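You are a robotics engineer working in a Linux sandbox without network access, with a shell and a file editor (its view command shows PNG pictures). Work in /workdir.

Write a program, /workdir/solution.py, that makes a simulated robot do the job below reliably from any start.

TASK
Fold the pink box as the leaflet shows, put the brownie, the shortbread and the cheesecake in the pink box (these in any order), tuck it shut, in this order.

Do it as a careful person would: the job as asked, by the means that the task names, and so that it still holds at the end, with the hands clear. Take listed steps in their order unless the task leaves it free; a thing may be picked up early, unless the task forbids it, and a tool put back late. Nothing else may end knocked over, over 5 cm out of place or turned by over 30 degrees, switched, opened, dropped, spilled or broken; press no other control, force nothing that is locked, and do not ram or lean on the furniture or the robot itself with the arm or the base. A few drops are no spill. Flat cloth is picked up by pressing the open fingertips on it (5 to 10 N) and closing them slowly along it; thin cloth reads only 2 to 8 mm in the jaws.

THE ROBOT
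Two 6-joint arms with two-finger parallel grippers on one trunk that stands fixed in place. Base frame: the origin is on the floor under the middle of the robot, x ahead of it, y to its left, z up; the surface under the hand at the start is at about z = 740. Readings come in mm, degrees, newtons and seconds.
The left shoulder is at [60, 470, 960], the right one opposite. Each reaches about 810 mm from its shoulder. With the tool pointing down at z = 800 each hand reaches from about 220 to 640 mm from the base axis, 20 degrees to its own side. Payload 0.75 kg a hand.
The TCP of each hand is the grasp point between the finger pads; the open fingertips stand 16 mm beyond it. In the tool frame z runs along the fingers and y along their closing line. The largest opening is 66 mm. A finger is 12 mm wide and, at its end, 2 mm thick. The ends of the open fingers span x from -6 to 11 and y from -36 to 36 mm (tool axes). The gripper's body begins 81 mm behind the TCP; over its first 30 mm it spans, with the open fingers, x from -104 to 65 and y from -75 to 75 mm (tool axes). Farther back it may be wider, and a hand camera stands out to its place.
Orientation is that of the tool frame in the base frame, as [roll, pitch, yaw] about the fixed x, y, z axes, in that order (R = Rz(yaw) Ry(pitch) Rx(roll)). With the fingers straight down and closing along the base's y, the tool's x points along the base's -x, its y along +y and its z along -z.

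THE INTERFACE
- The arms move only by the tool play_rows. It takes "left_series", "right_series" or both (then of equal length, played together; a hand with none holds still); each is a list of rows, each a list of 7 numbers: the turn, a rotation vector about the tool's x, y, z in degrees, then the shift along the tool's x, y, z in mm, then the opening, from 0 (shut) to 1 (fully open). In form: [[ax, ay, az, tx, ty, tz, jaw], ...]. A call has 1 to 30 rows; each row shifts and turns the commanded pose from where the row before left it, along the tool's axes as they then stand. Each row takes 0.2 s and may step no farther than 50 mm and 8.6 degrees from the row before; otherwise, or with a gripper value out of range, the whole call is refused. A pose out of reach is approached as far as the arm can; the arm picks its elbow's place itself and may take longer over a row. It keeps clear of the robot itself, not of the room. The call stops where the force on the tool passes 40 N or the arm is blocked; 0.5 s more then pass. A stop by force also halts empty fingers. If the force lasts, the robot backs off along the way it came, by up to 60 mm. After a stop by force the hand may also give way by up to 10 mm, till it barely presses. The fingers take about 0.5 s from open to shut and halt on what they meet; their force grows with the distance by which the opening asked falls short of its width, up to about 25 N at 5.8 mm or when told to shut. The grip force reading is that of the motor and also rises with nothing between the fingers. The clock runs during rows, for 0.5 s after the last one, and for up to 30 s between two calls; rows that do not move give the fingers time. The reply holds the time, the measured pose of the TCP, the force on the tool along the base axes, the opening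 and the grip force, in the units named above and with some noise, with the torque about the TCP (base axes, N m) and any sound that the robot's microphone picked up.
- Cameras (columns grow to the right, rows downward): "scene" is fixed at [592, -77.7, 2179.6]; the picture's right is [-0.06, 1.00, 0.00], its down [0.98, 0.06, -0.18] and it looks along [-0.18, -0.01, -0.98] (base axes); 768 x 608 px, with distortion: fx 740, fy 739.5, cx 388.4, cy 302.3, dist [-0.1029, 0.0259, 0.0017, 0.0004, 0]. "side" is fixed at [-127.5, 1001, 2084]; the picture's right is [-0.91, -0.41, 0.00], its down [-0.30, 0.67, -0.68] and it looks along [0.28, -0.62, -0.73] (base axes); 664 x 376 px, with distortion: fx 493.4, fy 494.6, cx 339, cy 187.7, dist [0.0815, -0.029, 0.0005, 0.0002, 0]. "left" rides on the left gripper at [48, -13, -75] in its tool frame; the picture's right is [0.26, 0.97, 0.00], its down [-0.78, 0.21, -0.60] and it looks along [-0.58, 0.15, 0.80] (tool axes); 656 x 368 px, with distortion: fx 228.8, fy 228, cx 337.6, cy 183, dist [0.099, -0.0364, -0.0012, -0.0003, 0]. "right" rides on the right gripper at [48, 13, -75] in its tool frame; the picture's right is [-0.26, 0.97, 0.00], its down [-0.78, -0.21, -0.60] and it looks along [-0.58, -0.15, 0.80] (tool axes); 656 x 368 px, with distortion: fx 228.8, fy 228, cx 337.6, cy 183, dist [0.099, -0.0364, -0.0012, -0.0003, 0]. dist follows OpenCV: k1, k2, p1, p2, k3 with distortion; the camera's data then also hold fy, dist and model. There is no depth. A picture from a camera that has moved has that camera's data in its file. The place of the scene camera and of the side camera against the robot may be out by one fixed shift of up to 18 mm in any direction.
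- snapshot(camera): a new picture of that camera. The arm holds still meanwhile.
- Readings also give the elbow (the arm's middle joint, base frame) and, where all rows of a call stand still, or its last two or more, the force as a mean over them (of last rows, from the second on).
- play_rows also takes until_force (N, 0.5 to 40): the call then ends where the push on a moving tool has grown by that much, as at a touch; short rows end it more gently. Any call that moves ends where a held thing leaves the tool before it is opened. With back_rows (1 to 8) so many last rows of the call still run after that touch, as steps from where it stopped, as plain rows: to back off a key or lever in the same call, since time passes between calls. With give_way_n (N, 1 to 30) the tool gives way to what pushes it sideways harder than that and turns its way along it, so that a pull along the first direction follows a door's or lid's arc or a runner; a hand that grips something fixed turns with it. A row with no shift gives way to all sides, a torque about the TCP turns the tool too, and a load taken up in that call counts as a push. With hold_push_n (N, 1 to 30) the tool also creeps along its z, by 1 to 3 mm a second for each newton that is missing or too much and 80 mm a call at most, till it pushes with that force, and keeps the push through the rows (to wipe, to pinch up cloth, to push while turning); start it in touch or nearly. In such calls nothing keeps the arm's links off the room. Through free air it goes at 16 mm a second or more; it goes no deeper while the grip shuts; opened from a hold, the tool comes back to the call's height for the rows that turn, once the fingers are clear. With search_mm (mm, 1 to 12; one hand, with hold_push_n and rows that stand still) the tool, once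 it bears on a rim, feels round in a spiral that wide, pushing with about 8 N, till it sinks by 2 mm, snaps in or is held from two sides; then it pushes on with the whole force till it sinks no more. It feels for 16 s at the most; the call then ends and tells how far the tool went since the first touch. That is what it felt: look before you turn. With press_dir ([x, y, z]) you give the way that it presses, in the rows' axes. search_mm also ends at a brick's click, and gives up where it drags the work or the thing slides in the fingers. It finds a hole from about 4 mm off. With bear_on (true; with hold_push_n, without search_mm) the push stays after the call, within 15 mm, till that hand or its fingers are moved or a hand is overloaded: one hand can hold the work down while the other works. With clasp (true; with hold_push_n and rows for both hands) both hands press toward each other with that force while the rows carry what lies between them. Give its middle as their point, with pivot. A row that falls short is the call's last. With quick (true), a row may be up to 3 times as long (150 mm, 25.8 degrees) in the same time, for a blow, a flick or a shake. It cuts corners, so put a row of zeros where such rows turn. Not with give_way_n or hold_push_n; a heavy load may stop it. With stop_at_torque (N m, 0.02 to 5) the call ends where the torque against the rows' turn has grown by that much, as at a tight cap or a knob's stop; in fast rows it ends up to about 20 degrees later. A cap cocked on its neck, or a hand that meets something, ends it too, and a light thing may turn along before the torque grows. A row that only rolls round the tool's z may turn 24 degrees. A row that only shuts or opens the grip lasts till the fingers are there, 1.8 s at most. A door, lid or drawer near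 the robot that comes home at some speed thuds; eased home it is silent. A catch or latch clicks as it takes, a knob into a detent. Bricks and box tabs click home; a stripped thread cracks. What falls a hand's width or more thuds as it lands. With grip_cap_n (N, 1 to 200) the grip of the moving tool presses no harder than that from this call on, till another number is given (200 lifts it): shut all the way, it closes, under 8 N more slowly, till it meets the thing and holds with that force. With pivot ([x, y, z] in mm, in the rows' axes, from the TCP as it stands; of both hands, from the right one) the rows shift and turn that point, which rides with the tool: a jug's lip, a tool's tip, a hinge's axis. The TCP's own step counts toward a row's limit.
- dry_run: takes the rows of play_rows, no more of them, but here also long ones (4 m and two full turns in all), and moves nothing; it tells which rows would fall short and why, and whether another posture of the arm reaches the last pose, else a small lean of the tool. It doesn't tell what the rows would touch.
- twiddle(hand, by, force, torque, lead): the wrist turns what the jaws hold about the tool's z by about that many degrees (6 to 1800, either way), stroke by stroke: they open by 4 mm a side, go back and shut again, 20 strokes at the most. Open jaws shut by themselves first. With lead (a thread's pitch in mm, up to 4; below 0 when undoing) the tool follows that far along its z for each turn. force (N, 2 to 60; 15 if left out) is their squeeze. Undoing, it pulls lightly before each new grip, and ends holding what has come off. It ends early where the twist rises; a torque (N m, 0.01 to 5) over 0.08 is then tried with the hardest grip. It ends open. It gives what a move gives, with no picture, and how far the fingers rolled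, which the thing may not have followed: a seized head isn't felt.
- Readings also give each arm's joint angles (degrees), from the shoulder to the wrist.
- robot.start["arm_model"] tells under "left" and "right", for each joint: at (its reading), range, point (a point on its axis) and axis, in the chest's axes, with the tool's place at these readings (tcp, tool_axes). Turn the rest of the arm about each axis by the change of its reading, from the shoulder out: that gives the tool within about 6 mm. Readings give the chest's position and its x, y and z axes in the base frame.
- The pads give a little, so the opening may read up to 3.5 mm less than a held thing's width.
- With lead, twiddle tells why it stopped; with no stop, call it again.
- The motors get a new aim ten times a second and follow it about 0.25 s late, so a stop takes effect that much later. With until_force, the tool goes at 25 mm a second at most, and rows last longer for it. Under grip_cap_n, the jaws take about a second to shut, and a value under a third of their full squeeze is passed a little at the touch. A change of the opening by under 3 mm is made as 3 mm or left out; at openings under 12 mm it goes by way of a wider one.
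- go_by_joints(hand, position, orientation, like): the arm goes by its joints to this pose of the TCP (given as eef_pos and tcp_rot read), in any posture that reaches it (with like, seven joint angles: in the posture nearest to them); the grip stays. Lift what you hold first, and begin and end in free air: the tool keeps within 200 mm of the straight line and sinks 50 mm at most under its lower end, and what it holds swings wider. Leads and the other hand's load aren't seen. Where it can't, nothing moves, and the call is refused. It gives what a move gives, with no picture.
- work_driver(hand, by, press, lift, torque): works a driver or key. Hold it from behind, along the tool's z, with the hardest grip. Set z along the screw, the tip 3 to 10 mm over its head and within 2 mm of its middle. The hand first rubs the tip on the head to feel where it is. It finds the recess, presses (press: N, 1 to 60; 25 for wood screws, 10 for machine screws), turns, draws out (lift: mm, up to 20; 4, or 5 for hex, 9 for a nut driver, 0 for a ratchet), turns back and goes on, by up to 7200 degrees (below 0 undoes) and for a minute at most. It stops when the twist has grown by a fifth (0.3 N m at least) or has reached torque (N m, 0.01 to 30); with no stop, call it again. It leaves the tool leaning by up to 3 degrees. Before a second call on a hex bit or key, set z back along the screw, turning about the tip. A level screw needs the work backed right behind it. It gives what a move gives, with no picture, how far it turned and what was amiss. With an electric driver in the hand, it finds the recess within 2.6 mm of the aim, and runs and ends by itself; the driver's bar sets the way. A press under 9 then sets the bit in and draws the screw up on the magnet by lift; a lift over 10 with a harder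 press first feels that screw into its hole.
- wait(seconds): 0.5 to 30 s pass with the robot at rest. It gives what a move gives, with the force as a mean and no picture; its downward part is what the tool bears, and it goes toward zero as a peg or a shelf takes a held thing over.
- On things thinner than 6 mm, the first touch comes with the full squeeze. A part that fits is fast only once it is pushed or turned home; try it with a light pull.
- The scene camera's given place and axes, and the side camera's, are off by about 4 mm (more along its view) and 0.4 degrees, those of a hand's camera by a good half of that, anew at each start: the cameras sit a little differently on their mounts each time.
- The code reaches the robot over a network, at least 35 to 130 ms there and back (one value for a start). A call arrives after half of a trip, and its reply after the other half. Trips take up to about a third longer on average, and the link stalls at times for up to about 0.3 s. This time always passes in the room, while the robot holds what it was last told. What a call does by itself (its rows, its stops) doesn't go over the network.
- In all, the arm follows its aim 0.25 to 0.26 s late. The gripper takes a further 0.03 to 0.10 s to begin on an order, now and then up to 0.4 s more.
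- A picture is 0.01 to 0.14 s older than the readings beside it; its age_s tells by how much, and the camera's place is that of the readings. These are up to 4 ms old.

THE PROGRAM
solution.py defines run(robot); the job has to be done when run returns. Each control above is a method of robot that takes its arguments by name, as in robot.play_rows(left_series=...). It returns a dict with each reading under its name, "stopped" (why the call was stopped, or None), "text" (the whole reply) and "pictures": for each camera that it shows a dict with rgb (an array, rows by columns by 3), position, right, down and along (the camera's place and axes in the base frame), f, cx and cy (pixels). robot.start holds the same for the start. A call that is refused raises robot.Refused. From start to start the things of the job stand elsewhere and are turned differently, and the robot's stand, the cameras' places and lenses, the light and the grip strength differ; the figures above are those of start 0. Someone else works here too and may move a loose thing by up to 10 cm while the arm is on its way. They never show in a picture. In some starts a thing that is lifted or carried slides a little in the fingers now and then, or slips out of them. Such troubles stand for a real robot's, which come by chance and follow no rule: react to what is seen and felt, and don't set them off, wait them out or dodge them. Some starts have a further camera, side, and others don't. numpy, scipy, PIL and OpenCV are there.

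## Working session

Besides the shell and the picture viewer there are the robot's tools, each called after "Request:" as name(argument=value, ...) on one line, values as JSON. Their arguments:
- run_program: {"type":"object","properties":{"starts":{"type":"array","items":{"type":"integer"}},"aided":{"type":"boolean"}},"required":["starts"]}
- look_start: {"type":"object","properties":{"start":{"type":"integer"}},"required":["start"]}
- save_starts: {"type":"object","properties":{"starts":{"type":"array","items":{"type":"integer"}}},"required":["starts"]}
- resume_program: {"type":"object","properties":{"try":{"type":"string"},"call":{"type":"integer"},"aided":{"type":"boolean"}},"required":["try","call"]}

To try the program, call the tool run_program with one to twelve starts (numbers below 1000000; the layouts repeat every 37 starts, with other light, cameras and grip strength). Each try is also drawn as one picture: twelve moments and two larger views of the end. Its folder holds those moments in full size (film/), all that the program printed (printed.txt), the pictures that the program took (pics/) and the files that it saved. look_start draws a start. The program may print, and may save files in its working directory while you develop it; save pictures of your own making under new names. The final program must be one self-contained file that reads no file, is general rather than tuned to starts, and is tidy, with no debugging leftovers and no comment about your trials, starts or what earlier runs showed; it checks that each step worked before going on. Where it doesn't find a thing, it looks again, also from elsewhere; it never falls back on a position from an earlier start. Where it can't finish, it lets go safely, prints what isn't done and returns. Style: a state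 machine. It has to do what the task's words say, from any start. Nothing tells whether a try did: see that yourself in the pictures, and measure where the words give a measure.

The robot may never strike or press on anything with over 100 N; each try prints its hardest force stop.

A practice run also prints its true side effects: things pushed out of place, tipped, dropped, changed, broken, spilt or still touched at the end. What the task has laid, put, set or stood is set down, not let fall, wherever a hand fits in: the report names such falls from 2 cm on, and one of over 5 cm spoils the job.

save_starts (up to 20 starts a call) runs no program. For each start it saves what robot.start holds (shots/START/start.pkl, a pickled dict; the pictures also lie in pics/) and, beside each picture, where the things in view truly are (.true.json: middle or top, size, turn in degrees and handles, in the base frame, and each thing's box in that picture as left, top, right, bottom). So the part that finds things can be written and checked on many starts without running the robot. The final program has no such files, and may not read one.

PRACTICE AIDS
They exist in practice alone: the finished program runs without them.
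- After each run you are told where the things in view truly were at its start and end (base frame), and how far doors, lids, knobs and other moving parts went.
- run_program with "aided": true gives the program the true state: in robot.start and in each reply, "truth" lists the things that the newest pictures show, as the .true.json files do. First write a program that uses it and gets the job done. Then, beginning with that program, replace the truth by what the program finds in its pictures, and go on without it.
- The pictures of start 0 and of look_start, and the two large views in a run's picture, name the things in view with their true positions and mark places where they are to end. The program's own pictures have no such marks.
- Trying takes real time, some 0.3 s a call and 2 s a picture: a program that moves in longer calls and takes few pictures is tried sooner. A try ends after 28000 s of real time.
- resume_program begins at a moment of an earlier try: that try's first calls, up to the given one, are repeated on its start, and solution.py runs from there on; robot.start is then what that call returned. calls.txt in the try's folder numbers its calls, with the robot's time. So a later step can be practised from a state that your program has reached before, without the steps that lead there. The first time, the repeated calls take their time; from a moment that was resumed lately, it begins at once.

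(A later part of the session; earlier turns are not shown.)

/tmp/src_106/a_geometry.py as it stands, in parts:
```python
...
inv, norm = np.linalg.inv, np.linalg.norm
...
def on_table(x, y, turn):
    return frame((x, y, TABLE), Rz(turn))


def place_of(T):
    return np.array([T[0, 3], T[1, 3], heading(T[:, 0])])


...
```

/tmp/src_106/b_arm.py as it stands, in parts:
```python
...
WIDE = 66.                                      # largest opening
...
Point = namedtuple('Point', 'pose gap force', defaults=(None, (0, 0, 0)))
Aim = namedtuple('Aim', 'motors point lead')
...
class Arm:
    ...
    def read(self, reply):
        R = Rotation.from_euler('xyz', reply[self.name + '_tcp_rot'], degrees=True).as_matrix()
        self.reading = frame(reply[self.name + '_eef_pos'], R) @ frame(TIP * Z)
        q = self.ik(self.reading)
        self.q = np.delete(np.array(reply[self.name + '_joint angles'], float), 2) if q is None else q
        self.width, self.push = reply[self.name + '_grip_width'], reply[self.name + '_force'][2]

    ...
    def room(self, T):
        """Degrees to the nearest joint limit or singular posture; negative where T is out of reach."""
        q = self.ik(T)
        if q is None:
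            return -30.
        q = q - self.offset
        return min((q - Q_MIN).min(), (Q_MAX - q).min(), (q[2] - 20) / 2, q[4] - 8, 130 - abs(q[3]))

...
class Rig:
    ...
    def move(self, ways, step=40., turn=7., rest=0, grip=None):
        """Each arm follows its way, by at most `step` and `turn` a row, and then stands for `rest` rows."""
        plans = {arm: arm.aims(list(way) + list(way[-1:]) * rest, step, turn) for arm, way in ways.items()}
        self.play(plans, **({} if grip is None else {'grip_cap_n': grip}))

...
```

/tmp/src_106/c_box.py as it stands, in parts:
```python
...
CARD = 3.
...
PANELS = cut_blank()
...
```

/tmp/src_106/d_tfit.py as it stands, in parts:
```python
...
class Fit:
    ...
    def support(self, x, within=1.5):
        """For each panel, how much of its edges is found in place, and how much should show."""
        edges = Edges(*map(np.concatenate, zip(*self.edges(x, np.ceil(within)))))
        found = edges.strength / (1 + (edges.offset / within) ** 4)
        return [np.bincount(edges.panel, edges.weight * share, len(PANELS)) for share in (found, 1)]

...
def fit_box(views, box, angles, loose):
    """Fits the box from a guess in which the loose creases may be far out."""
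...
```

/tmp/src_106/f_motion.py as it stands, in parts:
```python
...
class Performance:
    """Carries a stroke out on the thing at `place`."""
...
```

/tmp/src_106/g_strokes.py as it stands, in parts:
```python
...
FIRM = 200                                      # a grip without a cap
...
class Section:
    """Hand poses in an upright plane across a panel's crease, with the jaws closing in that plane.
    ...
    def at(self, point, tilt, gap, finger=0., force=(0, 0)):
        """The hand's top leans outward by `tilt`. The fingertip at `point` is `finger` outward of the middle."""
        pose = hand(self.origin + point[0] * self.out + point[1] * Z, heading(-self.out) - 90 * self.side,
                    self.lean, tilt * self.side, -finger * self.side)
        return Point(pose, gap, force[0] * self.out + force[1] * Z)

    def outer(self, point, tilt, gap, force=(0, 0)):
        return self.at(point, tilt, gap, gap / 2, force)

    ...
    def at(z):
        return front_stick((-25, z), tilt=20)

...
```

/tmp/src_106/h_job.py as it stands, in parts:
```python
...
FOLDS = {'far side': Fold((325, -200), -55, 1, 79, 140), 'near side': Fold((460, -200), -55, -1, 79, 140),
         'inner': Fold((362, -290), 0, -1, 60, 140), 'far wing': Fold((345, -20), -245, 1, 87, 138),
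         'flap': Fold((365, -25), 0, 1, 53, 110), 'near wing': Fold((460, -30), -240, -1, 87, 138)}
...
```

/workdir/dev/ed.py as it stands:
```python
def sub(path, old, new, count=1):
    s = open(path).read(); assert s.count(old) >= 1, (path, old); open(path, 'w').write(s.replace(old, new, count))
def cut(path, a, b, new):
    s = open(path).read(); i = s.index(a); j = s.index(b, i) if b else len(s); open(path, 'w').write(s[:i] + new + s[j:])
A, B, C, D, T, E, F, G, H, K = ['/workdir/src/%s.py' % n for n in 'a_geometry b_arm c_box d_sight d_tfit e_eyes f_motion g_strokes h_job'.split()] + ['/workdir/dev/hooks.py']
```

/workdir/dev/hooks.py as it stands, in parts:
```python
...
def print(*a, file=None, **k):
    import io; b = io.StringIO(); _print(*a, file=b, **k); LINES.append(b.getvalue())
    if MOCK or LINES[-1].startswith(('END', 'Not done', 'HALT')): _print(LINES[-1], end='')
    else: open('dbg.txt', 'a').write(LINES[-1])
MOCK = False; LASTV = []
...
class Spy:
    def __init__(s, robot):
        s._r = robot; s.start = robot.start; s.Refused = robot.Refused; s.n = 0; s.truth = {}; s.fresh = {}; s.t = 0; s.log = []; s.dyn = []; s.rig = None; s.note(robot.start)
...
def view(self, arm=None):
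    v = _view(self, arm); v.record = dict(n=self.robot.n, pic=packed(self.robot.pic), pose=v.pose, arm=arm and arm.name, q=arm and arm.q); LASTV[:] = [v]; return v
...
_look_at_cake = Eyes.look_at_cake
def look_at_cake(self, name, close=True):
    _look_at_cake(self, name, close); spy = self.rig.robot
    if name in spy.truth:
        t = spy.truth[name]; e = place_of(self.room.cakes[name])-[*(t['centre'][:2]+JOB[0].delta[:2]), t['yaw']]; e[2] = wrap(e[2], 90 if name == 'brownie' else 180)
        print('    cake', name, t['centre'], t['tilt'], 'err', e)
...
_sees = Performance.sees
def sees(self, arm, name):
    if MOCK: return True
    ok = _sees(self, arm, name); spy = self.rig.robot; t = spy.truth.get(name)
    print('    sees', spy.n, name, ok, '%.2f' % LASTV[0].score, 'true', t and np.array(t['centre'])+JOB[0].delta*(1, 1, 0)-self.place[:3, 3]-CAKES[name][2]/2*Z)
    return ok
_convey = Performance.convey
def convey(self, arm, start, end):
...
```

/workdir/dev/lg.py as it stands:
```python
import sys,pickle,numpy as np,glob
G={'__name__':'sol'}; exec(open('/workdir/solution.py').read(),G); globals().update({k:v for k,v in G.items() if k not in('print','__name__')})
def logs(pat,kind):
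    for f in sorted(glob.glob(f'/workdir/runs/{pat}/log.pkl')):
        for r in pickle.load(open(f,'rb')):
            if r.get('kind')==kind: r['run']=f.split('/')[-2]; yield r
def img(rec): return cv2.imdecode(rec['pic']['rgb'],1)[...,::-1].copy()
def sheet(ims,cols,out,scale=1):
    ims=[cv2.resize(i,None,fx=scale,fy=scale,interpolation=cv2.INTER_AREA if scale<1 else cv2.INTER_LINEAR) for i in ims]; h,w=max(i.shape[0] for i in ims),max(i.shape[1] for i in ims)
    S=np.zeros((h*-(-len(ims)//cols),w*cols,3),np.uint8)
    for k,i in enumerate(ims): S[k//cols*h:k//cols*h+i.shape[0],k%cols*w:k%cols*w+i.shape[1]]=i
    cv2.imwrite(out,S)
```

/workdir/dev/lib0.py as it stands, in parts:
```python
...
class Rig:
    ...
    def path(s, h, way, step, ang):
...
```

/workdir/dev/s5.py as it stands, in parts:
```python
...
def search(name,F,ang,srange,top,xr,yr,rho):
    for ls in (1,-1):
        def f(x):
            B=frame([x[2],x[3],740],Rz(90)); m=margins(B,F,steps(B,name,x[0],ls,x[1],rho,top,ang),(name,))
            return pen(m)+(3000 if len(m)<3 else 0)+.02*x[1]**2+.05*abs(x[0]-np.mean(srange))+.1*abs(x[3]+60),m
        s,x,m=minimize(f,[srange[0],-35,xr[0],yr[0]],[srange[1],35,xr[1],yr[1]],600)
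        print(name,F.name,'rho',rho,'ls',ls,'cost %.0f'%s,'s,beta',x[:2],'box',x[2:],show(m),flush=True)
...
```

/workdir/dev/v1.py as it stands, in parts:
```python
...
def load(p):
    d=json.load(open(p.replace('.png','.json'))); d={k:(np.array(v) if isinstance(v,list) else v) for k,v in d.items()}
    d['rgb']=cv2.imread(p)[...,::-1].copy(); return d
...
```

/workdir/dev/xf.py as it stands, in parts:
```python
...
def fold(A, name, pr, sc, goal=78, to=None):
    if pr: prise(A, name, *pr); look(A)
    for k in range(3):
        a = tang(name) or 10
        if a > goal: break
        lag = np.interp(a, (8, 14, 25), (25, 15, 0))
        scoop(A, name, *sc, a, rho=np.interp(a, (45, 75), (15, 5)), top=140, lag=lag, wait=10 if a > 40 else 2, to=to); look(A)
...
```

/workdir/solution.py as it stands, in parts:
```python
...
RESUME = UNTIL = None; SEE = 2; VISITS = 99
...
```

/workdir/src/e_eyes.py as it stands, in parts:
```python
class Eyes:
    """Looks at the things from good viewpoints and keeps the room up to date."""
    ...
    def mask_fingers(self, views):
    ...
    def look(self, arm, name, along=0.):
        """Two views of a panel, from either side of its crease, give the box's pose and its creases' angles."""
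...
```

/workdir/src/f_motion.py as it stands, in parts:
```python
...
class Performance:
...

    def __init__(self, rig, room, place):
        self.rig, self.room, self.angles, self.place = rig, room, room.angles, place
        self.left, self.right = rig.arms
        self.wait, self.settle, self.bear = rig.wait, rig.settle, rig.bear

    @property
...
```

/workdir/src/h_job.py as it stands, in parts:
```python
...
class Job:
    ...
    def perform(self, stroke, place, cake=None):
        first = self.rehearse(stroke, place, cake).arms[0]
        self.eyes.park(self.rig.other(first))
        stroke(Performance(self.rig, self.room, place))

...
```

```bash
cd /workdir; sed -n 1,190p src/g_strokes.py
```

```text
# ------------------------------------------------------------------------------------------------ the strokes
HINGE = np.array([0, CARD / 2])
FIRM = 200                                      # a grip without a cap


def sprung(angle):
    """Where a crease comes to rest after it was held at this angle."""
    return .62 * angle - 4


def slope(angles, name):
    """A panel's angle to the table."""
    return sum(angles[part] for part in (('front', 'rim', 'inner') if name == 'inner' else (name,)))


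def chain(*links):
    """The point that lies at the end of these (length, angle) links from a crease."""
    return HINGE + sum(polar(*link) for link in links)


def outer_face(angle):
    return polar(CARD / 2, angle - 90)


class Section:
    """Hand poses in an upright plane across a panel's crease, with the jaws closing in that plane.

    Points and forces are (outward, up) from the foot of the crease. `side` picks the way that the camera faces,
    and the fingers point `lean` degrees that way."""

    def __init__(self, name, along, side, lean=0.):
        panel = PANELS[name]
        self.origin = panel.pivot * (1, 1, 0) + along * abs(panel.out[[1, 0, 2]])
        self.out, self.side, self.lean = panel.out, side, lean

    def at(self, point, tilt, gap, finger=0., force=(0, 0)):
        """The hand's top leans outward by `tilt`. The fingertip at `point` is `finger` outward of the middle."""
        pose = hand(self.origin + point[0] * self.out + point[1] * Z, heading(-self.out) - 90 * self.side,
                    self.lean, tilt * self.side, -finger * self.side)
        return Point(pose, gap, force[0] * self.out + force[1] * Z)

    def outer(self, point, tilt, gap, force=(0, 0)):
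        return self.at(point, tilt, gap, gap / 2, force)

    def inner(self, point, tilt, gap, force=(0, 0)):
        return self.at(point, tilt, gap, -gap / 2, force)


def across_card(angles, name, spot, down, flip, slant):
    """Hand pose with the fingertips on both faces of a panel, at `spot` of the blank and pointing along `down`."""
    z, y = Rz(slant) @ np.r_[down, 0.], flip * Z
    return unfolded(angles)[name] @ frame((*spot, CARD / 2), np.stack([np.cross(y, z), y, z], 1)) @ frame(-4 * X)


def pinch(do, arm, at):
    """Pinches card. `at(lift, gap)` is the hand drawn back by `lift` from the pinch."""
    do.reach(arm, at(32, 30))
    do.move(arm, [at(0, 30), at(0, 0)], step=10, rest=2, grip=FIRM)
    if do.width(arm, CARD) < .8:
        raise Trouble('the %s hand missed the card' % arm.name)


def let_go(do, arm, at):
    do.move(arm, [at(0, 0), at(0, 28), at(0, 28), at(0, 28), at(45, 28)], step=12)


def on_wall(do, name, along, side, lean):
    """A pinch from above on a standing wall."""
    cut, angle = Section(name, along, side, lean), do.angles[name]
    return lambda lift, gap: cut.at(chain((27 + lift, angle)), 90 - angle, gap)


def pin(do, arm, pose, gap, force):
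    do.reach(arm, Point(raised(pose, 12), gap))
    do.move(arm, [raised(pose, 1), Point(pose, gap, -force * Z)], step=4)
    do.bear(arm)


def unpin(do, arm, pose):
    do.move(arm, [pose, raised(pose, 7), raised(pose, 14)], step=7)


def drag(do, spot, looks, lean, to):
    """Slides the blank under the open fingertips."""
    pose = hand((*spot, CARD), looks, lean)
    pin(do, do.right, pose, WIDE, 13)
    do.slide(do.right, to)
    unpin(do, do.right, pose)


def swivel(do, lean):
    """Turns the flat blank square to the table, about the left hand's fingertips."""
    def pivot():
        return hand((0, 0, CARD), -60 - place_of(do.place)[2], lean)

    pin(do, do.left, pivot(), 0, 11)
    drag(do, (-210, -30), 0, 0, on_table(*do.place[:2, 3], 90))
    unpin(do, do.left, pivot())


def carry(do, arm, name, along, side, lean, to):
    """Slides the box by one of its walls."""
    at = on_wall(do, name, along, side, lean)
    pinch(do, arm, at)
    do.slide(arm, to)
    let_go(do, arm, at)


def prise(do, name, along, side, lean):
    """Lifts a low panel's edge: one finger pins the card behind the crease, the other bears on the cut edge,
    and the hand rocks back over the first."""
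    arm, cut, flat = do.right, Section(name, along, side, lean), slope(do.angles, name) < 5
    width = INNER if name == 'inner' else PANELS[name].width
    span, press = min(64, width + 16), 20
    level = np.degrees(CARD / span)
    gap = width + (1.5 if flat else -2)         # any narrower, the pinning finger could slide into the crease and jam

    def pinning(tilt, gap, force=(0, 0), lift=0, held=span):
        return cut.at((width - span - 3, CARD + lift), tilt, gap, -held / 2, force)

    do.reach(arm, cut.outer((width + 8, 12), 6, span))
    do.move(arm, [cut.outer((width + 8, 1), 6, span), cut.outer((width + 8, 0), 6, span, (0, -3)),
                  cut.outer((width - 3, 0), 6, span, (-3, -3)), pinning(level, span, (-3, -6)),
                  pinning(level, span, (-3, -press))], step=4)
    do.bear(arm)
    tilts = [level] * 3 + list(sweep(level, -.75, .25)) if flat else sweep(level, 1, .25)
    do.move(arm, [pinning(tilt, gap, (-6, -press)) for tilt in tilts], grip=12 if flat else 9)
    for tilt in sweep(-12, -44, 8):
        do.bear(arm)
        held = do.width(arm, span - 3) - 1
        do.move(arm, [pinning(tilt, gap, (-6, -press), held=held)], turn=4, rest=12 * flat)
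        if flat and 'side' in name and tilt < -30 and do.width(arm, span) < width + 4:
            break                               # the pinning finger is about to reach the crease
    do.wait(6)
    do.move(arm, [pinning(tilt, gap, (0, -6), held=held), pinning(tilt, WIDE, (0, -3)), pinning(tilt, WIDE, (0, -3)),
                  pinning(tilt, WIDE, lift=6), pinning(tilt / 2, WIDE, lift=50)], step=12)


def scoop(do, name, along, side, lean, slant, top):
    """Slips a finger under a lifted edge, `slant` steeper than the panel, pinches the panel and bends it to `top`."""
    arm, cut, start = do.right, Section(name, along, side, lean), max(10, slope(do.angles, name))
    entry, span = min(85, start + slant), np.interp(slant, (30, 50), (32, 44))
    lag = 5 if name == 'inner' else np.interp(start, (10, 25), (.3 * slant, 0))      # a short grip leaves it slanted

    def edge(angle):
        if name != 'inner':
            return chain((PANELS[name].width, angle))
        front = np.interp(angle, (start, top - lag), (0, 6))
        return chain((WALL, front), (RIM, (angle + front) / 2), (INNER, angle)) - (WALL + RIM, 0)

    lip = edge(start) + outer_face(start)
    depth = min(24, (lip[1] - min(2.5, lip[1] / 4)) / sin(entry))
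    inside, z = lip - polar(depth, entry) + (-3, .5)

    def under(out, gap, lift=0.):
        return cut.outer((out, z + lift), 90 - entry, gap)

    def holding(angle, gap=0, lift=0):
        return cut.at(edge(angle - lag) - polar(depth, angle) + (0, lift), 90 - angle, gap)

    do.reach(arm, under(lip[0] + 11, span, 12))
    do.move(arm, [under(lip[0] + 11, span), under(lip[0] + 4, span)], step=4)
    do.settle(arm)
    do.move(arm, [under(inside, span)] + [under(inside, gap) for gap in sweep(span, 20, 2)], step=4, grip=FIRM)
    do.move(arm, [Point(between(under(inside, 20).pose, holding(entry).pose, t), max(0, 20 - 26 * t))
                  for t in sweep(.1, 1, .1)], step=10, rest=2)
    if do.width(arm, CARD) < .8:
        raise Trouble('the %s slipped out of the pinch' % name)
    do.move(arm, [holding(angle) for angle in sweep(entry, top, 5)], step=10)
    do.wait(10)
    rest = sprung(top - lag) + lag - (8 if name == 'inner' else 0)
    do.move(arm, [holding(angle) for angle in sweep(top - 7, rest, 7)]
            + [holding(rest, 26), holding(rest, 26), holding(rest, 26, 45)], step=14)


def flatten(do, name, along, side, lean):
    """Lays a standing wing nearly flat on the lid, so that it springs back no farther than upright."""
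    arm, cut, press = do.right, Section(name, along, side, lean), 20
    inside = np.clip(56.5 - PANELS[name].width * cos(do.angles[name]), 38, 52)

    def pinning(tilt, gap, force=press, lift=0):
        return cut.inner((-inside, CARD + lift), -tilt, gap, (0, -force))

    way = [pinning(tilt, min(WIDE, inside * gap))
           for tilt, gap in ((15, 1.3), (26, 1.2), (34, 1.08), (38, .89), (37, .72), (32, .6), (22, .51))]
    do.reach(arm, pinning(3, WIDE, 0, 14))
    do.move(arm, [pinning(3, WIDE, 0, 1), pinning(3, WIDE, press - 5)], step=4, grip=FIRM)
    for part in (way[:1], way[1:3], way[3:5]):
```

```bash
cd /workdir; python - <<'E'
import sys; sys.path.insert(0,'dev')
from lg import *
np.set_printoptions(precision=1,suppress=True,linewidth=200)
D=pickle.load(open('runs/114_start569/dyn.pkl','rb'))
for d in D:
    if 764<=d['n']<=793:
        a=d['arms']['right']; t=d['truth']
        print(d['n'],'%.0f'%d['t'],'goal',a['goal'][:3,3],'pos',np.array(a['pos']),'F',np.array(a['F']),'w',a['w'],'gap %.1f'%a['gap'],'gf',a['gf'],t.get('pink box',{}).get('centre'),t.get('pink box',{}).get('yaw'))
E
ls runs/114_start569/pics | grep -E '^7(6|7|8|9)' | grep png | tr '\n' ' '
```

```text
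765 1800 goal [ 350.  -266.1  755.1] pos [ 348.  -263.3  769.7] F [-1.2 -0.7  1.8] w 59.0 gap 59.3 gf 0.0 [464.0, -31.0, 741.0] -180.0
766 1801 goal [ 350.  -266.1  755.1] pos [ 350.1 -261.9  770. ] F [-3.5 -1.5  2.3] w 59.0 gap 59.3 gf 0.1 [464.0, -31.0, 741.0] -180.0
767 1802 goal [ 350.  -266.1  755.1] pos [ 353.5 -259.2  772.3] F [-3.1 -1.9  1.3] w 59.0 gap 59.3 gf 0.0 [464.0, -31.0, 741.0] -180.0
768 1803 goal [ 350.  -266.1  755.1] pos [ 352.6 -260.2  771.8] F [-0.4  0.9  1.5] w 59.0 gap 59.3 gf 0.1 [464.0, -31.0, 741.0] -180.0
769 1804 goal [ 350.  -266.1  755.1] pos [ 352.4 -260.4  771.7] F [0.7 0.9 1.5] w 59.0 gap 59.3 gf 0.0 [464.0, -31.0, 741.0] -180.0
770 1807 goal [ 361.2 -266.1  741.5] pos [ 364.6 -262.   756.4] F [-4.7 -2.  10.8] w 58.7 gap 59.3 gf 0.0 [465.0, -31.0, 742.0] -180.0
771 1808 goal [ 361.2 -266.1  741.5] pos [ 364.8 -262.   756.3] F [-4.5 -0.9 18.4] w 58.7 gap 59.3 gf 0.2 [465.0, -31.0, 742.0] -180.0
772 1813 goal [ 361.1 -266.1  743.4] pos [ 366.1 -262.8  757.7] F [-9.4 -3.2 20. ] w 58.0 gap 44.8 gf 9.7 [465.0, -31.0, 742.0] -180.0
773 1817 goal [ 362.9 -266.1  748.9] pos [ 370.9 -264.6  762.6] F [-11.1  -2.   19. ] w 56.9 gap 44.8 gf 10.0 [465.0, -31.0, 742.0] -180.0
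774 1820 goal [ 364.5 -266.1  752.6] pos [ 374.8 -265.6  765.2] F [-10.5  -2.6  21. ] w 55.8 gap 44.8 gf 9.5 [465.0, -31.0, 742.0] -180.0
775 1824 goal [ 366.6 -266.1  755.9] pos [ 378.6 -265.6  765.4] F [-7.3 -0.8 14.8] w 46.8 gap 44.8 gf 6.3 [472.0, -30.0, 742.0] -180.0
776 1825 goal [ 366.6 -266.1  755.9] pos [ 378.8 -265.6  765.2] F [-5.9 -1.3 21.2] w 46.8 gap 44.8 gf 6.3 [472.0, -30.0, 742.0] -180.0
777 1828 goal [ 372.3 -266.1  756.5] pos [ 383.  -266.2  765.7] F [-13.2  -4.1  26. ] w 45.7 gap 44.8 gf 3.2 [472.0, -30.0, 742.0] -180.0
778 1830 goal [ 372.3 -266.1  756.5] pos [ 383.3 -266.1  765.9] F [-11.1  -3.2  20.3] w 45.7 gap 44.8 gf 6.1 [472.0, -30.0, 742.0] -180.0
779 1833 goal [ 374.7 -266.   758.5] pos [ 390.9 -266.1  765.3] F [-9.6 -1.7 17.8] w 42.1 gap 44.8 gf 0.0 [479.0, -28.0, 742.0] -179.0
780 1840 goal [ 374.7 -266.   758.5] pos [ 391.2 -266.   765.3] F [-7.6 -1.5 17.2] w 42.1 gap 44.8 gf 0.1 [479.0, -28.0, 742.0] -179.0
781 1842 goal [ 363.3 -266.1  804.1] pos [ 371.4 -265.5  816.1] F [ 5.3  3.  -3. ] w 65.5 gap 66.0 gf 0.1 [477.0, -30.0, 810.0] -178.0
782 1847 goal [ 432.4 -284.1  896.7] pos [ 440.8 -281.9  908.4] F [-8.2 -3.3 -1.4] w 65.5 gap 66.0 gf 0.0 [670.0, -286.0, 840.0] 143.0
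784 1850 goal [ 314.3 -284.1  910.1] pos [ 315.2 -284.3  926. ] F [ 4.5  2.6 -1. ] w 65.5 gap 66.0 gf 0.0 [548.0, -361.0, 994.0] 86.0
787 1857 goal [ 284.1 -480.  1000. ] pos [ 278.3 -482.3 1013.2] F [3.6 1.1 0.7] w 65.5 gap 66.0 gf 0.0 [516.0, -555.0, 1061.0] 94.0
789 1861 goal [ 404.1 -163.9 1019.9] pos [ 411.3 -164.2 1035. ] F [ -7.6  -3.5 -15.9] w 64.8 gap 66.0 gf 0.0 [653.0, -259.0, 1038.0] 105.0
791 1862 goal [ 372.5 -163.9 1017.3] pos [ 408.3 -157.5 1025.9] F [7.9 6.1 2.9] w 65.5 gap 66.0 gf 0.1 [577.0, -332.0, 764.0] 83.0
792 1865 goal [ 432.4 -284.1  896.7] pos [ 444.9 -287.7  919.8] F [1.5 1.4 1.7] w 65.5 gap 66.0 gf 0.1 [570.0, -331.0, 742.0] 82.0
765_right.png 767_right.png 768_scene.png 783_right.png 785_right.png 786_scene.png 788_right.png 790_right.png 791_scene.png 
```

```bash
cd /workdir; cat > dev/w1.py <<'E'
import sys,re,glob,pickle,numpy as np
def strokes(pats,rx):
    for pat in pats:
        for f in sorted(glob.glob(f'/workdir/runs/{pat}/dbg.txt')):
            L=open(f).read().split('\n'); 
            try: D=pickle.load(open(f.replace('dbg.txt','dyn.pkl'),'rb'))
            except Exception: continue
            for i,l in enumerate(L):
                m=re.match(r'  > (\d+) \d+s (.*) margin',l)
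                if m and re.search(rx,m[2]):
                    nxt=next((x for x in L[i+1:] if x.startswith('    look')),None)
                    if nxt is None: continue
                    prev=next((x for x in L[i::-1] if x.startswith('    look')),'')
                    j=L.index(nxt,i); n1=int(nxt.split()[1]); yield f.split('/')[-2],m[2],prev,nxt,[d for d in D if int(m[1])<d['n']<n1],[x for x in L[i+1:j] if x.startswith('Trouble')]
if __name__=='__main__':
  for run,what,prev,nxt,D,tr in strokes(sys.argv[2:],sys.argv[1]):
    A=[d['arms']['right'] for d in D]; k=[i for i,a in enumerate(A) if a['gap']<57 and a['force'][2]<-15]
    if not k: continue
    W=[]; last=None
    for i in k:
        if last is None or not np.allclose(A[i]['goal'],last): W.append(A[i]['w'])
        else: W[-1]=A[i]['w']
        last=A[i]['goal']
    z=max(d['truth'].get('pink box',{}).get('centre',[0,0,0])[2] for d in D)
    print(run[:3]+'_'+run[9:],what[6:15],prev.split('=')[-1].split()[0][:3],'|',*['%.0f'%w for w in W],'| g%.0f gf%.0f z%.0f'%(A[k[-1]]['gap'],A[k[-1]]['gf'],z-740),'->',(re.findall(r'(?:nw|fw|FL|IW|NS|FS)=\S+',nxt) or [''])[0],'T'*len(tr))
E
python dev/w1.py 'prise near wing' '102_*' '105_*' '114_*' | pr -2 -t -w 170;  python dev/w1.py 'prise far wing' '105_*' '114_*' | pr -2 -t -w 170
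```

```text
102_102 near wing 0 | 57 57 55 52 49 46 | g45 gf7 z2 -> nw=30			     105_119 near wing 0 | 57 56 55 50 49 47 | g45 gf7 z2 -> nw=32
102_116 near wing 0 | 53 53 52 49 46 45 | g45 gf1 z2 -> nw=29			     105_120 near wing 0 | 52 51 51 49 48 46 | g45 gf7 z2 -> nw=30
102_117 near wing 1 | 59 57 56 48 46 42 | g45 gf0 z2 -> nw=24			     105_121 near wing 0 | 55 54 44 42 42 41 | g45 gf0 z2 -> nw=6
102_136 near wing 0 | 55 54 53 52 46 46 | g45 gf2 z2 -> nw=29			     105_121 near wing 6 | 57 56 55 53 50 48 | g41 gf8 z2 -> nw=38
102_69 near wing 0 | 58 57 56 42 41 41 | g45 gf0 z2 -> nw=20			     105_122 near wing 0 | 52 51 50 49 48 46 | g45 gf8 z2 -> nw=30
102_69 near wing 20 | 50 48 47 44 43 40 | g41 gf0 z2 -> nw=45			     105_123 near wing 1 | 54 54 53 51 47 46 | g45 gf4 z2 -> nw=30
102_70 near wing 1 | 52 52 51 50 48 46 | g45 gf7 z2 -> nw=31			     105_125 near wing 0 | 57 56 55 52 49 47 | g45 gf7 z2 -> nw=31
102_71 near wing 1 | 58 57 56 50 49 41 | g45 gf0 z2 -> nw=26			     114_239 near wing 0 | 56 56 54 50 49 40 | g45 gf0 z2 -> nw=24
102_72 near wing 0 | 58 57 56 47 46 44 | g45 gf6 z2 -> nw=27			     114_31 near wing 1 | 52 52 51 50 47 46 | g45 gf8 z2 -> nw=31
102_73 near wing 0 | 57 56 55 42 42 42 | g45 gf0 z2 -> nw=16			     114_510 near wing 0 | 58 57 56 49 48 46 | g45 gf6 z2 -> nw=30
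102_73 near wing 16 | 57 55 52 50 47 43 | g41 gf7 z2 -> nw=47			     114_519 near wing 1 | 54 53 52 47 46 42 | g45 gf0 z2 -> nw=24
102_78 near wing 1 | 59 58 57 51 48 46 | g45 gf7 z2 -> nw=30			     114_532 near wing 0 | 58 57 56 49 47 46 | g45 gf6 z2 -> nw=30
102_87 near wing 1 | 53 52 51 50 48 46 | g45 gf7 z2 -> nw=32			     114_533 near wing 0 | 54 53 52 50 47 45 | g45 gf6 z2 -> nw=29
102_91 near wing 0 | 55 54 53 51 50 47 | g45 gf7 z2 -> nw=32			     114_546 near wing 0 | 58 44 42 42 42 42 | g45 gf0 z2 -> nw=2
105_111 near wing 1 | 54 53 52 49 48 46 | g45 gf6 z2 -> nw=30			     114_546 near wing 2 | 57 56 55 49 48 46 | g45 gf7 z2 -> nw=33
105_112 near wing 1 | 53 52 51 50 47 46 | g45 gf6 z2 -> nw=31			     114_549 near wing 0 | 57 56 55 47 46 44 | g45 gf0 z2 -> nw=27
105_113 near wing 0 | 52 52 51 47 46 45 | g45 gf2 z2 -> nw=29			     114_569 near wing 1 | 58 57 56 47 46 42 | g45 gf0 z254 -> nw=24
105_114 near wing 1 | 57 56 55 47 47 43 | g45 gf0 z2 -> nw=24			     114_585 near wing 1 | 56 55 54 52 47 46 | g45 gf2 z2 -> nw=30
105_115 near wing 1 | 54 53 52 50 49 46 | g45 gf8 z2 -> nw=32			     114_592 near wing 0 | 56 54 54 52 42 41 | g45 gf0 z2 -> nw=21
105_118 near wing 0 | 58 57 56 47 46 44 | g45 gf0 z2 -> nw=28			     114_607 near wing 0 | 54 53 52 51 47 46 | g45 gf7 z2 -> nw=30
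105_111 far wing  1 | 60 58 46 44 45 45 | g45 gf0 z2 -> fw=6			     114_239 far wing  8 | 60 58 56 54 43 42 | g41 gf3 z2 -> fw=28
105_111 far wing  6 | 58 57 55 43 42 38 | g41 gf0 z2 -> fw=21			     114_31 far wing  1 | 59 58 56 43 44 43 | g45 gf0 z2 -> fw=12
105_112 far wing  0 | 59 58 57 55 45 45 | g45 gf0 z2 -> fw=18			     114_31 far wing  12 | 58 56 54 52 43 41 | g41 gf0 z2 -> fw=33
105_112 far wing  18 | 56 54 52 48 42 40 | g41 gf0 z2 -> fw=44			     114_510 far wing  0 | 59 58 56 44 44 44 | g45 gf0 z2 -> fw=13
105_113 far wing  1 | 58 58 44 42 43 42 | g45 gf0 z2 -> fw=6			     114_510 far wing  13 | 57 55 54 51 44 42 | g41 gf6 z2 -> fw=37
105_113 far wing  6 | 58 57 56 54 42 42 | g41 gf2 z2 -> fw=25			     114_519 far wing  0 | 58 58 56 53 43 42 | g45 gf0 z2 -> fw=17
105_114 far wing  1 | 58 58 43 42 43 43 | g45 gf0 z2 -> fw=6			     114_519 far wing  17 | 58 56 54 51 44 41 | g41 gf1 z2 -> fw=43
105_114 far wing  6 | 59 57 56 53 41 41 | g41 gf2 z2 -> fw=26			     114_532 far wing  0 | 59 58 57 42 42 42 | g45 gf0 z2 -> fw=12
105_115 far wing  0 | 57 56 43 42 43 43 | g45 gf0 z2 -> fw=8			     114_532 far wing  12 | 58 56 54 52 44 42 | g41 gf4 z2 -> fw=36
105_115 far wing  8 | 59 57 55 53 43 42 | g41 gf2 z2 -> fw=32			     114_533 far wing  0 | 56 55 54 43 43 43 | g45 gf0 z2 -> fw=11
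105_118 far wing  1 | 57 56 55 44 44 44 | g45 gf0 z2 -> fw=12			     114_533 far wing  11 | 58 57 55 52 42 39 | g41 gf0 z2 -> fw=28
105_118 far wing  12 | 58 57 55 53 45 43 | g41 gf8 z2 -> fw=37			     114_546 far wing  1 | 56 55 43 42 43 43 | g45 gf0 z2 -> fw=5
105_119 far wing  0 | 58 57 56 44 40 39 | g45 gf0 z2 -> fw=15			     114_546 far wing  5 | 58 56 55 49 47 45 | g45 gf1 z2 -> fw=32
105_119 far wing  15 | 60 58 55 52 45 43 | g41 gf4 z2 -> fw=42			     114_549 far wing  1 | 58 58 56 44 44 43 | g45 gf0 z2 -> fw=13
105_120 far wing  1 | 59 58 57 42 42 42 | g45 gf0 z2 -> fw=13			     114_549 far wing  13 | 58 55 53 50 42 41 | g41 gf1 z2 -> fw=38
105_120 far wing  13 | 59 57 55 53 43 42 | g41 gf2 z2 -> fw=36			     114_569 far wing  0 | 58 57 56 44 44 44 | g45 gf0 z2 -> fw=12
105_121 far wing  0 | 58 57 56 43 43 42 | g45 gf0 z2 -> fw=12			     114_569 far wing  12 | 59 57 55 52 42 41 | g41 gf1 z2 -> fw=34
105_121 far wing  12 | 58 56 54 52 44 42 | g41 gf4 z2 -> fw=36			     114_585 far wing  1 | 59 58 56 43 43 43 | g45 gf0 z2 -> fw=12
105_122 far wing  0 | 58 58 56 55 41 40 | g45 gf0 z2 -> fw=20			     114_585 far wing  12 | 56 54 53 51 46 43 | g41 gf6 z2 -> fw=37
105_123 far wing  0 | 59 58 57 55 42 42 | g45 gf0 z2 -> fw=21			     114_592 far wing  0 | 59 58 56 46 46 46 | g45 gf0 z2 -> fw=12
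105_125 far wing  0 | 60 58 57 46 42 42 | g45 gf0 z2 -> fw=18			     114_592 far wing  12 | 59 57 55 52 43 40 | g41 gf0 z2 -> fw=31
105_125 far wing  18 | 58 55 53 50 43 41 | g41 gf0 z2 -> fw=44			     114_607 far wing  0 | 58 57 46 46 46 46 | g45 gf0 z2 -> fw=5
114_239 far wing  0 | 59 58 42 40 41 40 | g45 gf0 z2 -> fw=8			     114_607 far wing  5 | 59 57 56 54 42 41 | g41 gf2 z2 -> fw=24
```

```bash
cd /workdir; python - <<'E'
import cv2,numpy as np
P='runs/114_start569/pics/'
a=[cv2.imread(P+n) for n in('783_right.png','785_right.png')]; b=cv2.imread(P+'786_scene.png')
cv2.imwrite('/tmp/a.png',np.hstack([np.vstack(a),cv2.resize(b,(930,736))]))
E
sed -n 190,204p src/g_strokes.py; sed -n 208,262p src/b_arm.py
```

```text
    for part in (way[:1], way[1:3], way[3:5]):
        do.move(arm, part, turn=3, rest=1)
        do.bear(arm)
    do.move(arm, way[5:], turn=2, rest=3)
    do.wait(10)
    do.move(arm, [pinning(tilt, inside * gap, press - 5) for tilt, gap in ((32, .6), (35, .8), (32, 1.1))]
            + [pinning(20, WIDE, press - 5), pinning(12, WIDE, 0), pinning(12, WIDE, 0, 10), pinning(12, WIDE, 0, 55)],
            step=12)


def turn_ear(do, name, flip, slant, top):
    """Pinches an ear from above and swings it in to `top`."""
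    u, v = PANELS[name].out[0], PANELS[PANELS[name].parent].out[1]

    def holding(angle, lift=0, gap=0):
    def play(self, plans, **options):
        """Sends each arm's aims as rows. A call that ends only because a grip changed is taken up again."""
        count = max(map(len, plans.values()))
        todo = [{arm: plan[min(i, len(plan) - 1)] for arm, plan in plans.items()} for i in range(count)]
        while todo:
            series, done = {arm.name + '_series': [] for arm in plans}, [0]
            while len(done) <= 30 and done[-1] < len(todo):
                aims = todo[done[-1]]
                steps = np.array([self.row(arm.aim.motors, aim.motors) for arm, aim in aims.items()])
                parts = max(1, np.ceil(np.max(norm(steps.reshape(-1, 2, 3), axis=2) / (8.4, 48))))
                for arm, aim in aims.items():
                    motors = between(arm.aim.motors, aim.motors, 1 / parts)
                    opening = np.clip(aim.point.gap / WIDE, 0, 1)
                    series[arm.name + '_series'].append(np.r_[self.row(arm.aim.motors, motors), opening].tolist())
                    arm.aim = aim._replace(motors=motors)
                done.append(done[-1] + int(parts == 1))
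            stopped = self.take(self.robot.play_rows(**series, **options))['stopped']
            if stopped:
                self.take_up(stopped, plans)
                row = re.search(r'row (\d+)', stopped)
                todo = todo[min(done[int(row.group(1)) if row else -1], len(todo) - 1):]
            else:
                todo = todo[done[-1]:]

    def take_up(self, stopped, moving):
        """Any stop makes both arms aim at where they stand, so a hand that holds the work down must press anew."""
        standing = {arm: [arm.aim] for arm in self.arms if arm not in moving}
        for arm in self.arms:
            arm.aim = arm.aim._replace(motors=arm.reading)
        if 'left the tool' not in stopped:
            for arm in moving:
                arm.halt()
            raise Trouble(stopped.split(';')[0])
        if standing:
            self.play(standing)

    def move(self, ways, step=40., turn=7., rest=0, grip=None):
        """Each arm follows its way, by at most `step` and `turn` a row, and then stands for `rest` rows."""
        plans = {arm: arm.aims(list(way) + list(way[-1:]) * rest, step, turn) for arm, way in ways.items()}
        self.play(plans, **({} if grip is None else {'grip_cap_n': grip}))

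    def bear(self, arm):
        """Makes up, or takes off, what the hand's downward push is out by."""
        meant = -arm.aim.point.force[2]
        for _ in range(3):
            if abs(meant - arm.push) > 2.5:
                arm.gain = np.clip(arm.gain + .9 * (meant - arm.push) / meant, .6, 1.9)
                self.move({arm: [arm.aim.point]}, rest=2)

    def settle(self, arm, within=1.):
        for _ in range(4):
            if norm((arm.goal - arm.pose)[:3, 3]) > within:
                self.play({arm: [arm.correction()] * 2})
```

View /tmp/a.png

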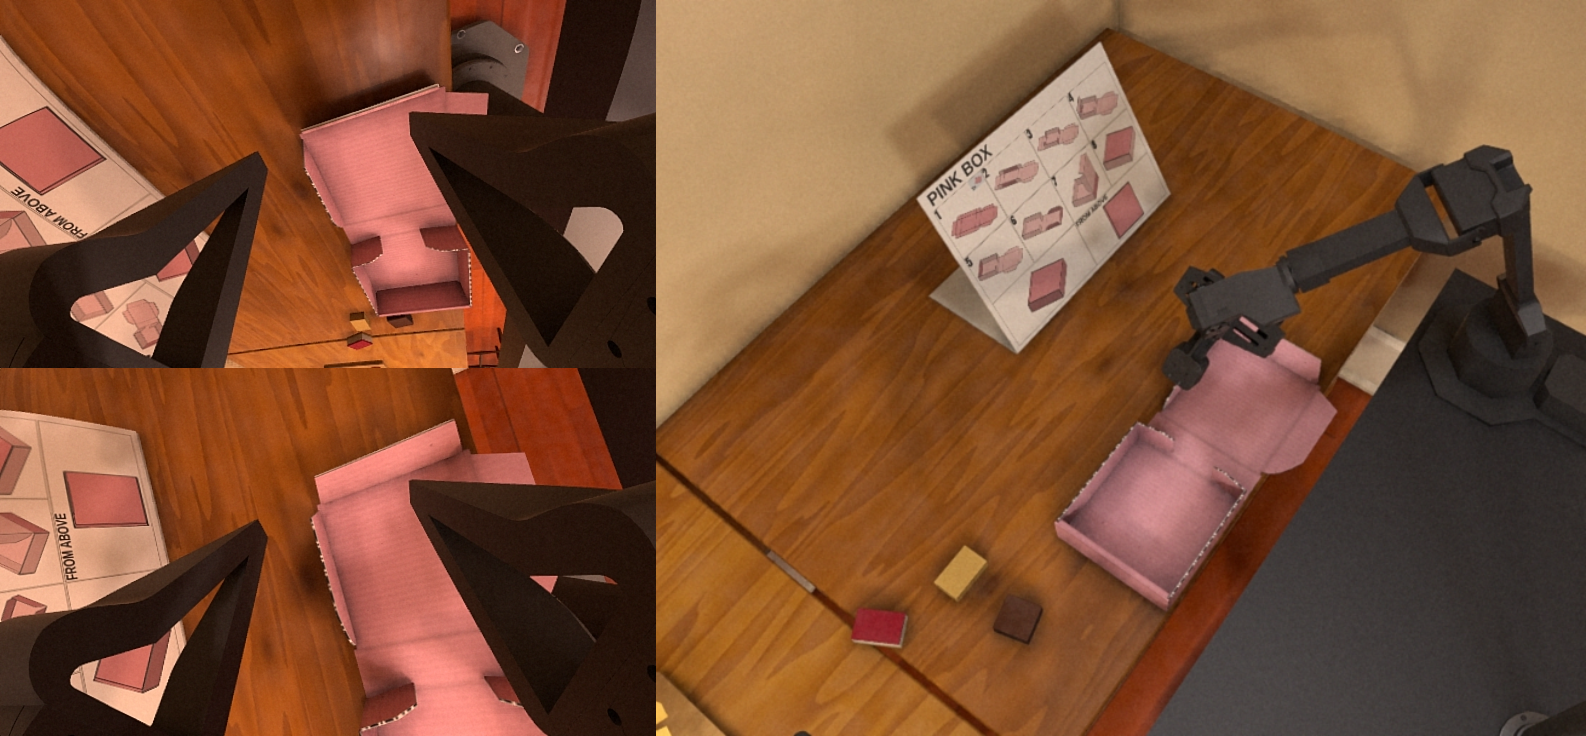

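```bash
cd /workdir; cat > dev/w2.py <<'E'
import sys; sys.path.insert(0,'/workdir/dev')
from w1 import *
from scipy.spatial.transform import Rotation
def tips(a):
    R=Rotation.from_euler('xyz',a['rot'],degrees=True).as_matrix(); return min((np.array(a['pos'])+R@(0,s*a['w']/2,16) for s in(1,-1)),key=lambda p:p[2])
out=[]
for run,what,prev,nxt,D,tr in strokes(sys.argv[2:],sys.argv[1]):
    A=[d['arms']['right'] for d in D]; k=[i for i,a in enumerate(A) if a['gap']<57 and a['force'][2]<-15]
    if not k: continue
    W=[]; last=None
    for i in k:
        if last is not None and np.allclose(A[i]['goal'],last): W.pop()
        W.append((A[i]['w'],tips(A[i])[2])); last=A[i]['goal']
    z=max(d['truth'].get('pink box',{}).get('centre',[0,0,0])[2] for d in D)
    out.append((W[-1][1]-W[2][1],' '.join([run[:3]+'_'+run[9:],what[6:15],prev.split('=')[-1].split()[0][:3],'|',*['%.0f'%w for w,_ in W[2:]],'|',*['%.1f'%(h-W[2][1]) for _,h in W[3:]],'z%.0f'%(z-740)])))
out.sort(); print(len(out)); print('\n'.join(o for _,o in out[:14])); print('median',np.median([d for d,_ in out]))
E
python dev/w2.py 'prise near wing' '102_*' '105_*' '114_*';  python dev/w2.py 'prise far wing' '102_*' '105_*' '114_*'; python - <<'E'
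import sys; sys.path.insert(0,'/workdir/dev')
from w1 import *
n=0
for run,what,prev,nxt,D,tr in strokes(['0[89]*','1*'],''):
    n+=what.startswith('prise'); z=max([d['truth'].get('pink box',{}).get('centre',[0,0,0])[2] for d in D]+[0])
    if z>790: print(run,what,z,prev[:60])
print(n)
E
```

```text
40
105_120 near wing 0 | 51 49 48 46 | -1.3 -2.4 -2.9 z2
114_607 near wing 0 | 52 51 47 46 | -0.9 -1.7 -2.3 z2
114_533 near wing 0 | 52 50 47 45 | -0.8 -1.6 -2.3 z2
114_569 near wing 1 | 56 47 46 42 | -0.6 -1.4 -1.7 z254
114_532 near wing 0 | 56 49 47 46 | -0.7 -1.3 -1.6 z2
114_585 near wing 1 | 54 52 47 46 | -0.6 -1.0 -1.4 z2
105_125 near wing 0 | 55 52 49 47 | -0.5 -0.8 -1.0 z2
102_136 near wing 0 | 53 52 46 46 | -0.2 -0.2 -0.6 z2
102_87 near wing 1 | 51 50 48 46 | -0.0 -0.2 -0.6 z2
102_78 near wing 1 | 57 51 48 46 | -0.1 -0.7 -0.5 z2
105_111 near wing 1 | 52 49 48 46 | 0.2 -0.0 -0.4 z2
105_115 near wing 1 | 52 50 49 46 | -0.3 -0.5 -0.3 z2
102_71 near wing 1 | 56 50 49 41 | -0.2 -0.2 -0.2 z2
114_510 near wing 0 | 56 49 48 46 | -0.4 -0.4 -0.1 z2
median 1.2821619660680312
66
105_120 far wing  13 | 55 53 43 42 | -1.1 -4.1 -6.4 z2
105_120 far wing  1 | 57 42 42 42 | -0.8 -3.9 -6.1 z2
105_115 far wing  0 | 43 42 43 43 | -0.7 -1.3 -2.8 z2
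102_78 far wing  0 | 56 43 43 42 | -0.6 -1.5 -2.1 z2
105_115 far wing  8 | 55 53 43 42 | -0.5 -1.2 -2.1 z2
102_71 far wing  17 | 54 50 45 42 | -0.5 -1.4 -1.9 z2
105_114 far wing  1 | 43 42 43 43 | -0.4 -1.0 -1.9 z2
102_78 far wing  12 | 55 52 43 42 | 0.2 -1.0 -1.8 z2
105_114 far wing  6 | 56 53 41 41 | -0.7 -1.0 -1.7 z2
102_71 far wing  1 | 56 49 44 42 | -0.4 -1.1 -1.6 z2
102_136 far wing  1 | 57 55 43 42 | 0.0 -1.0 -1.5 z2
114_533 far wing  0 | 54 43 43 43 | 0.1 -0.4 -1.4 z2
102_87 far wing  0 | 56 54 43 42 | 0.2 -0.5 -1.3 z2
102_73 far wing  15 | 54 52 43 41 | -0.4 -0.6 -1.3 z2
median -0.02309603199898902
088_start42 prise near side -55 -1 0 989.0     look 167 near side [ 460. -199.   90.] NS=0 
088_start43 prise near side -55 -1 0 970.0     look 236 near side [ 443. -202.   90.] NS=1 
096_start99 prise near side -55 -1 0 974.0     look 271 near side [ 409. -200.   90.] NS=1 
114_start569 prise near wing -240 -1 0 994.0     look 764 near wing [458. -31.  90.] nw=1 
908
```

```bash
cd /workdir; python - <<'E'
import sys; sys.path.insert(0,'dev')
from ed import *
sub(G,'''                  pinning(tilt, WIDE, lift=6), pinning(tilt / 2, WIDE, lift=50)], step=12)
''','''                  pinning(tilt, WIDE, lift=6), pinning(tilt / 2, WIDE, lift=50)], step=12)
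    for _ in range(3):
        if not do.stays_down(arm, name):
            shake_off(do, arm, cut, width - span - 3)
        else:
            break


def shake_off(do, arm, cut, caught):
    """Frees a fingertip that is caught in a crease: the other one pins the panel, and the hand rocks over it."""
    def pinning(tilt, gap, force=0, lift=0):
        return cut.outer((caught + 22, CARD + lift), tilt, gap, (0, -force))

    do.move(arm, [pinning(0, 22, 0, 30), pinning(0, 22, 0, 4), pinning(10, 22, 18)], step=8, rest=2, grip=FIRM)
    do.move(arm, [pinning(35, 22, 18), pinning(35, 50, 18)], turn=4, rest=4)
    do.move(arm, [pinning(35, 50), pinning(35, 50, 0, 10), pinning(0, WIDE, 0, 50)], step=10, rest=2)
''')
sub(F,'''    def sees(self, arm, name):
        return True
''','''    def sees(self, arm, name):
        return True

    def stays_down(self, arm, name):
        return True
''')
sub(F,'''    def __init__(self, rig, room, place):
        self.rig, self.room, self.angles, self.place = rig, room, room.angles, place
        self.left, self.right = rig.arms
        self.wait, self.settle, self.bear = rig.wait, rig.settle, rig.bear
''','''    def __init__(self, rig, room, eyes, place):
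        self.rig, self.room, self.angles, self.place = rig, room, room.angles, place
        self.left, self.right = rig.arms
        self.wait, self.settle, self.bear, self.stays_down = rig.wait, rig.settle, rig.bear, eyes.stays_down
''')
sub(H,'Performance(self.rig, self.room, place)','Performance(self.rig, self.room, self.eyes, place)')
sub(E,'''    def look_at_cake(''','''    def stays_down(self, arm, name):
        """Whether a view from where the hand stands shows the box still on the table, after work on this crease."""
        fit = fit_box(self.mask_fingers([self.rig.view(arm)]), self.room.box, self.room.angles, {name})
        found, due = map(sum, fit.support(fit.x))
        return found > .4 * due

    def look_at_cake(''')
s=open(K).read()
s+='''
_stays = Eyes.stays_down
def stays_down(self, arm, name):
    if MOCK: return True
    fits = []; fb = fit_box; globals()['fit_box'] = lambda *a: (fits.append(fb(*a)), fits[-1])[1]
    try: ok = _stays(self, arm, name)
    finally: globals()['fit_box'] = fb
    spy = self.rig.robot; f, d = map(sum, fits[0].support(fits[0].x)); z = spy.fresh.get('pink box', {}).get('centre')
    spy.log.append(dict(kind='down', views=[LASTV[0].record], free=LASTV[0].free > .5, name=name, box0=self.room.box, angles0=dict(self.room.angles), truth=dict(spy.fresh)))
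    print('    down', spy.n, name, ok, '%.2f/%d' % (f / max(d, 1), d), place_of(inv(self.room.box) @ on_table(*fits[0].x[:3])).round(), z); return ok
Eyes.stays_down = stays_down
'''
open(K,'w').write(s)
E
cat > dev/x3.py <<'E'
def experiment(job):
    run = RESUME.split('/')[0]; spy = job.rig.robot; arm = job.right; spy.n = CALL
    d = next(d for d in pickle.load(open('/workdir/runs/%s/dyn.pkl' % run, 'rb')) if d['n'] == CALL)
    for a in job.rig.arms:
        r = d['arms'][a.name]; a.aim = Aim(r['motors'], Point(r['goal'], r['gap'], r['force']), r['lead']); a.bias = r['bias']; a.read(spy.start)
    do = Performance(job.rig, job.room, job.eyes, job.room.box); fold = FOLDS[NAME]; cut = Section(NAME, fold.along, fold.side, 0)
    width = PANELS[NAME].width; span = min(64, width + 16); tilt = -44; held = arm.width - 1
    def pinning(tilt, gap, force=(0, 0), lift=0, held=span): return cut.at((width - span - 3, CARD + lift), tilt, gap, -held / 2, force)
    do.move(arm, [pinning(tilt, arm.aim.point.gap, (0, -6), held=held), pinning(tilt, WIDE, (0, -3)), pinning(tilt, WIDE, (0, -3)), pinning(tilt, WIDE, lift=6), pinning(tilt / 2, WIDE, lift=50)], step=12)
    for _ in range(3):
        if do.stays_down(arm, NAME): break
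        shake_off(do, arm, cut, width - span - 3)
    job.look(arm, NAME, fold.along)
E
python - <<'E'
import sys; sys.path.insert(0,'/workdir/dev')
from w1 import *
import os
for run,what,prev,nxt,D,tr in strokes(['088_start4[23]','096_start99','114_start569'],'prise'):
    z=max([d['truth'].get('pink box',{}).get('centre',[0,0,0])[2] for d in D]+[0])
    if z>790:
        n=[d['n'] for d in D if d['arms']['right']['force'][2]<-15][-1]; cks=sorted(int(f[3:-4]) for f in os.listdir('/workdir/runs/'+run) if re.match(r'ck_\d',f))
        print(run,what,n,[c for c in cks if c<n][-1],[ (d['n'],round(d['arms']['right']['w']),d['truth'].get('pink box',{}).get('centre',[0,0,0])[2]) for d in D if abs(d['n']-n)<4])
E
grep -n "Performance(" dev/mock*.py dev/hooks.py
```

```text
088_start42 prise near side -55 -1 0 183 162 [(180, 53, 741.0), (181, 48, 741.0), (182, 48, 741.0), (183, 48, 741.0), (184, 66, 829.0), (185, 66, 928.0)]
088_start43 prise near side -55 -1 0 250 231 [(247, 56, 741.0), (248, 51, 741.0), (249, 48, 741.0), (250, 48, 741.0), (251, 66, 830.0), (252, 65, 929.0)]
096_start99 prise near side -55 -1 0 286 266 [(283, 54, 741.0), (284, 54, 741.0), (285, 50, 741.0), (286, 50, 741.0), (287, 66, 829.0), (288, 65, 929.0)]
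114_start569 prise near wing -240 -1 0 780 759 [(777, 46, 742.0), (778, 46, 742.0), (779, 42, 742.0), (780, 42, 742.0), (781, 66, 810.0), (782, 66, 840.0)]
```

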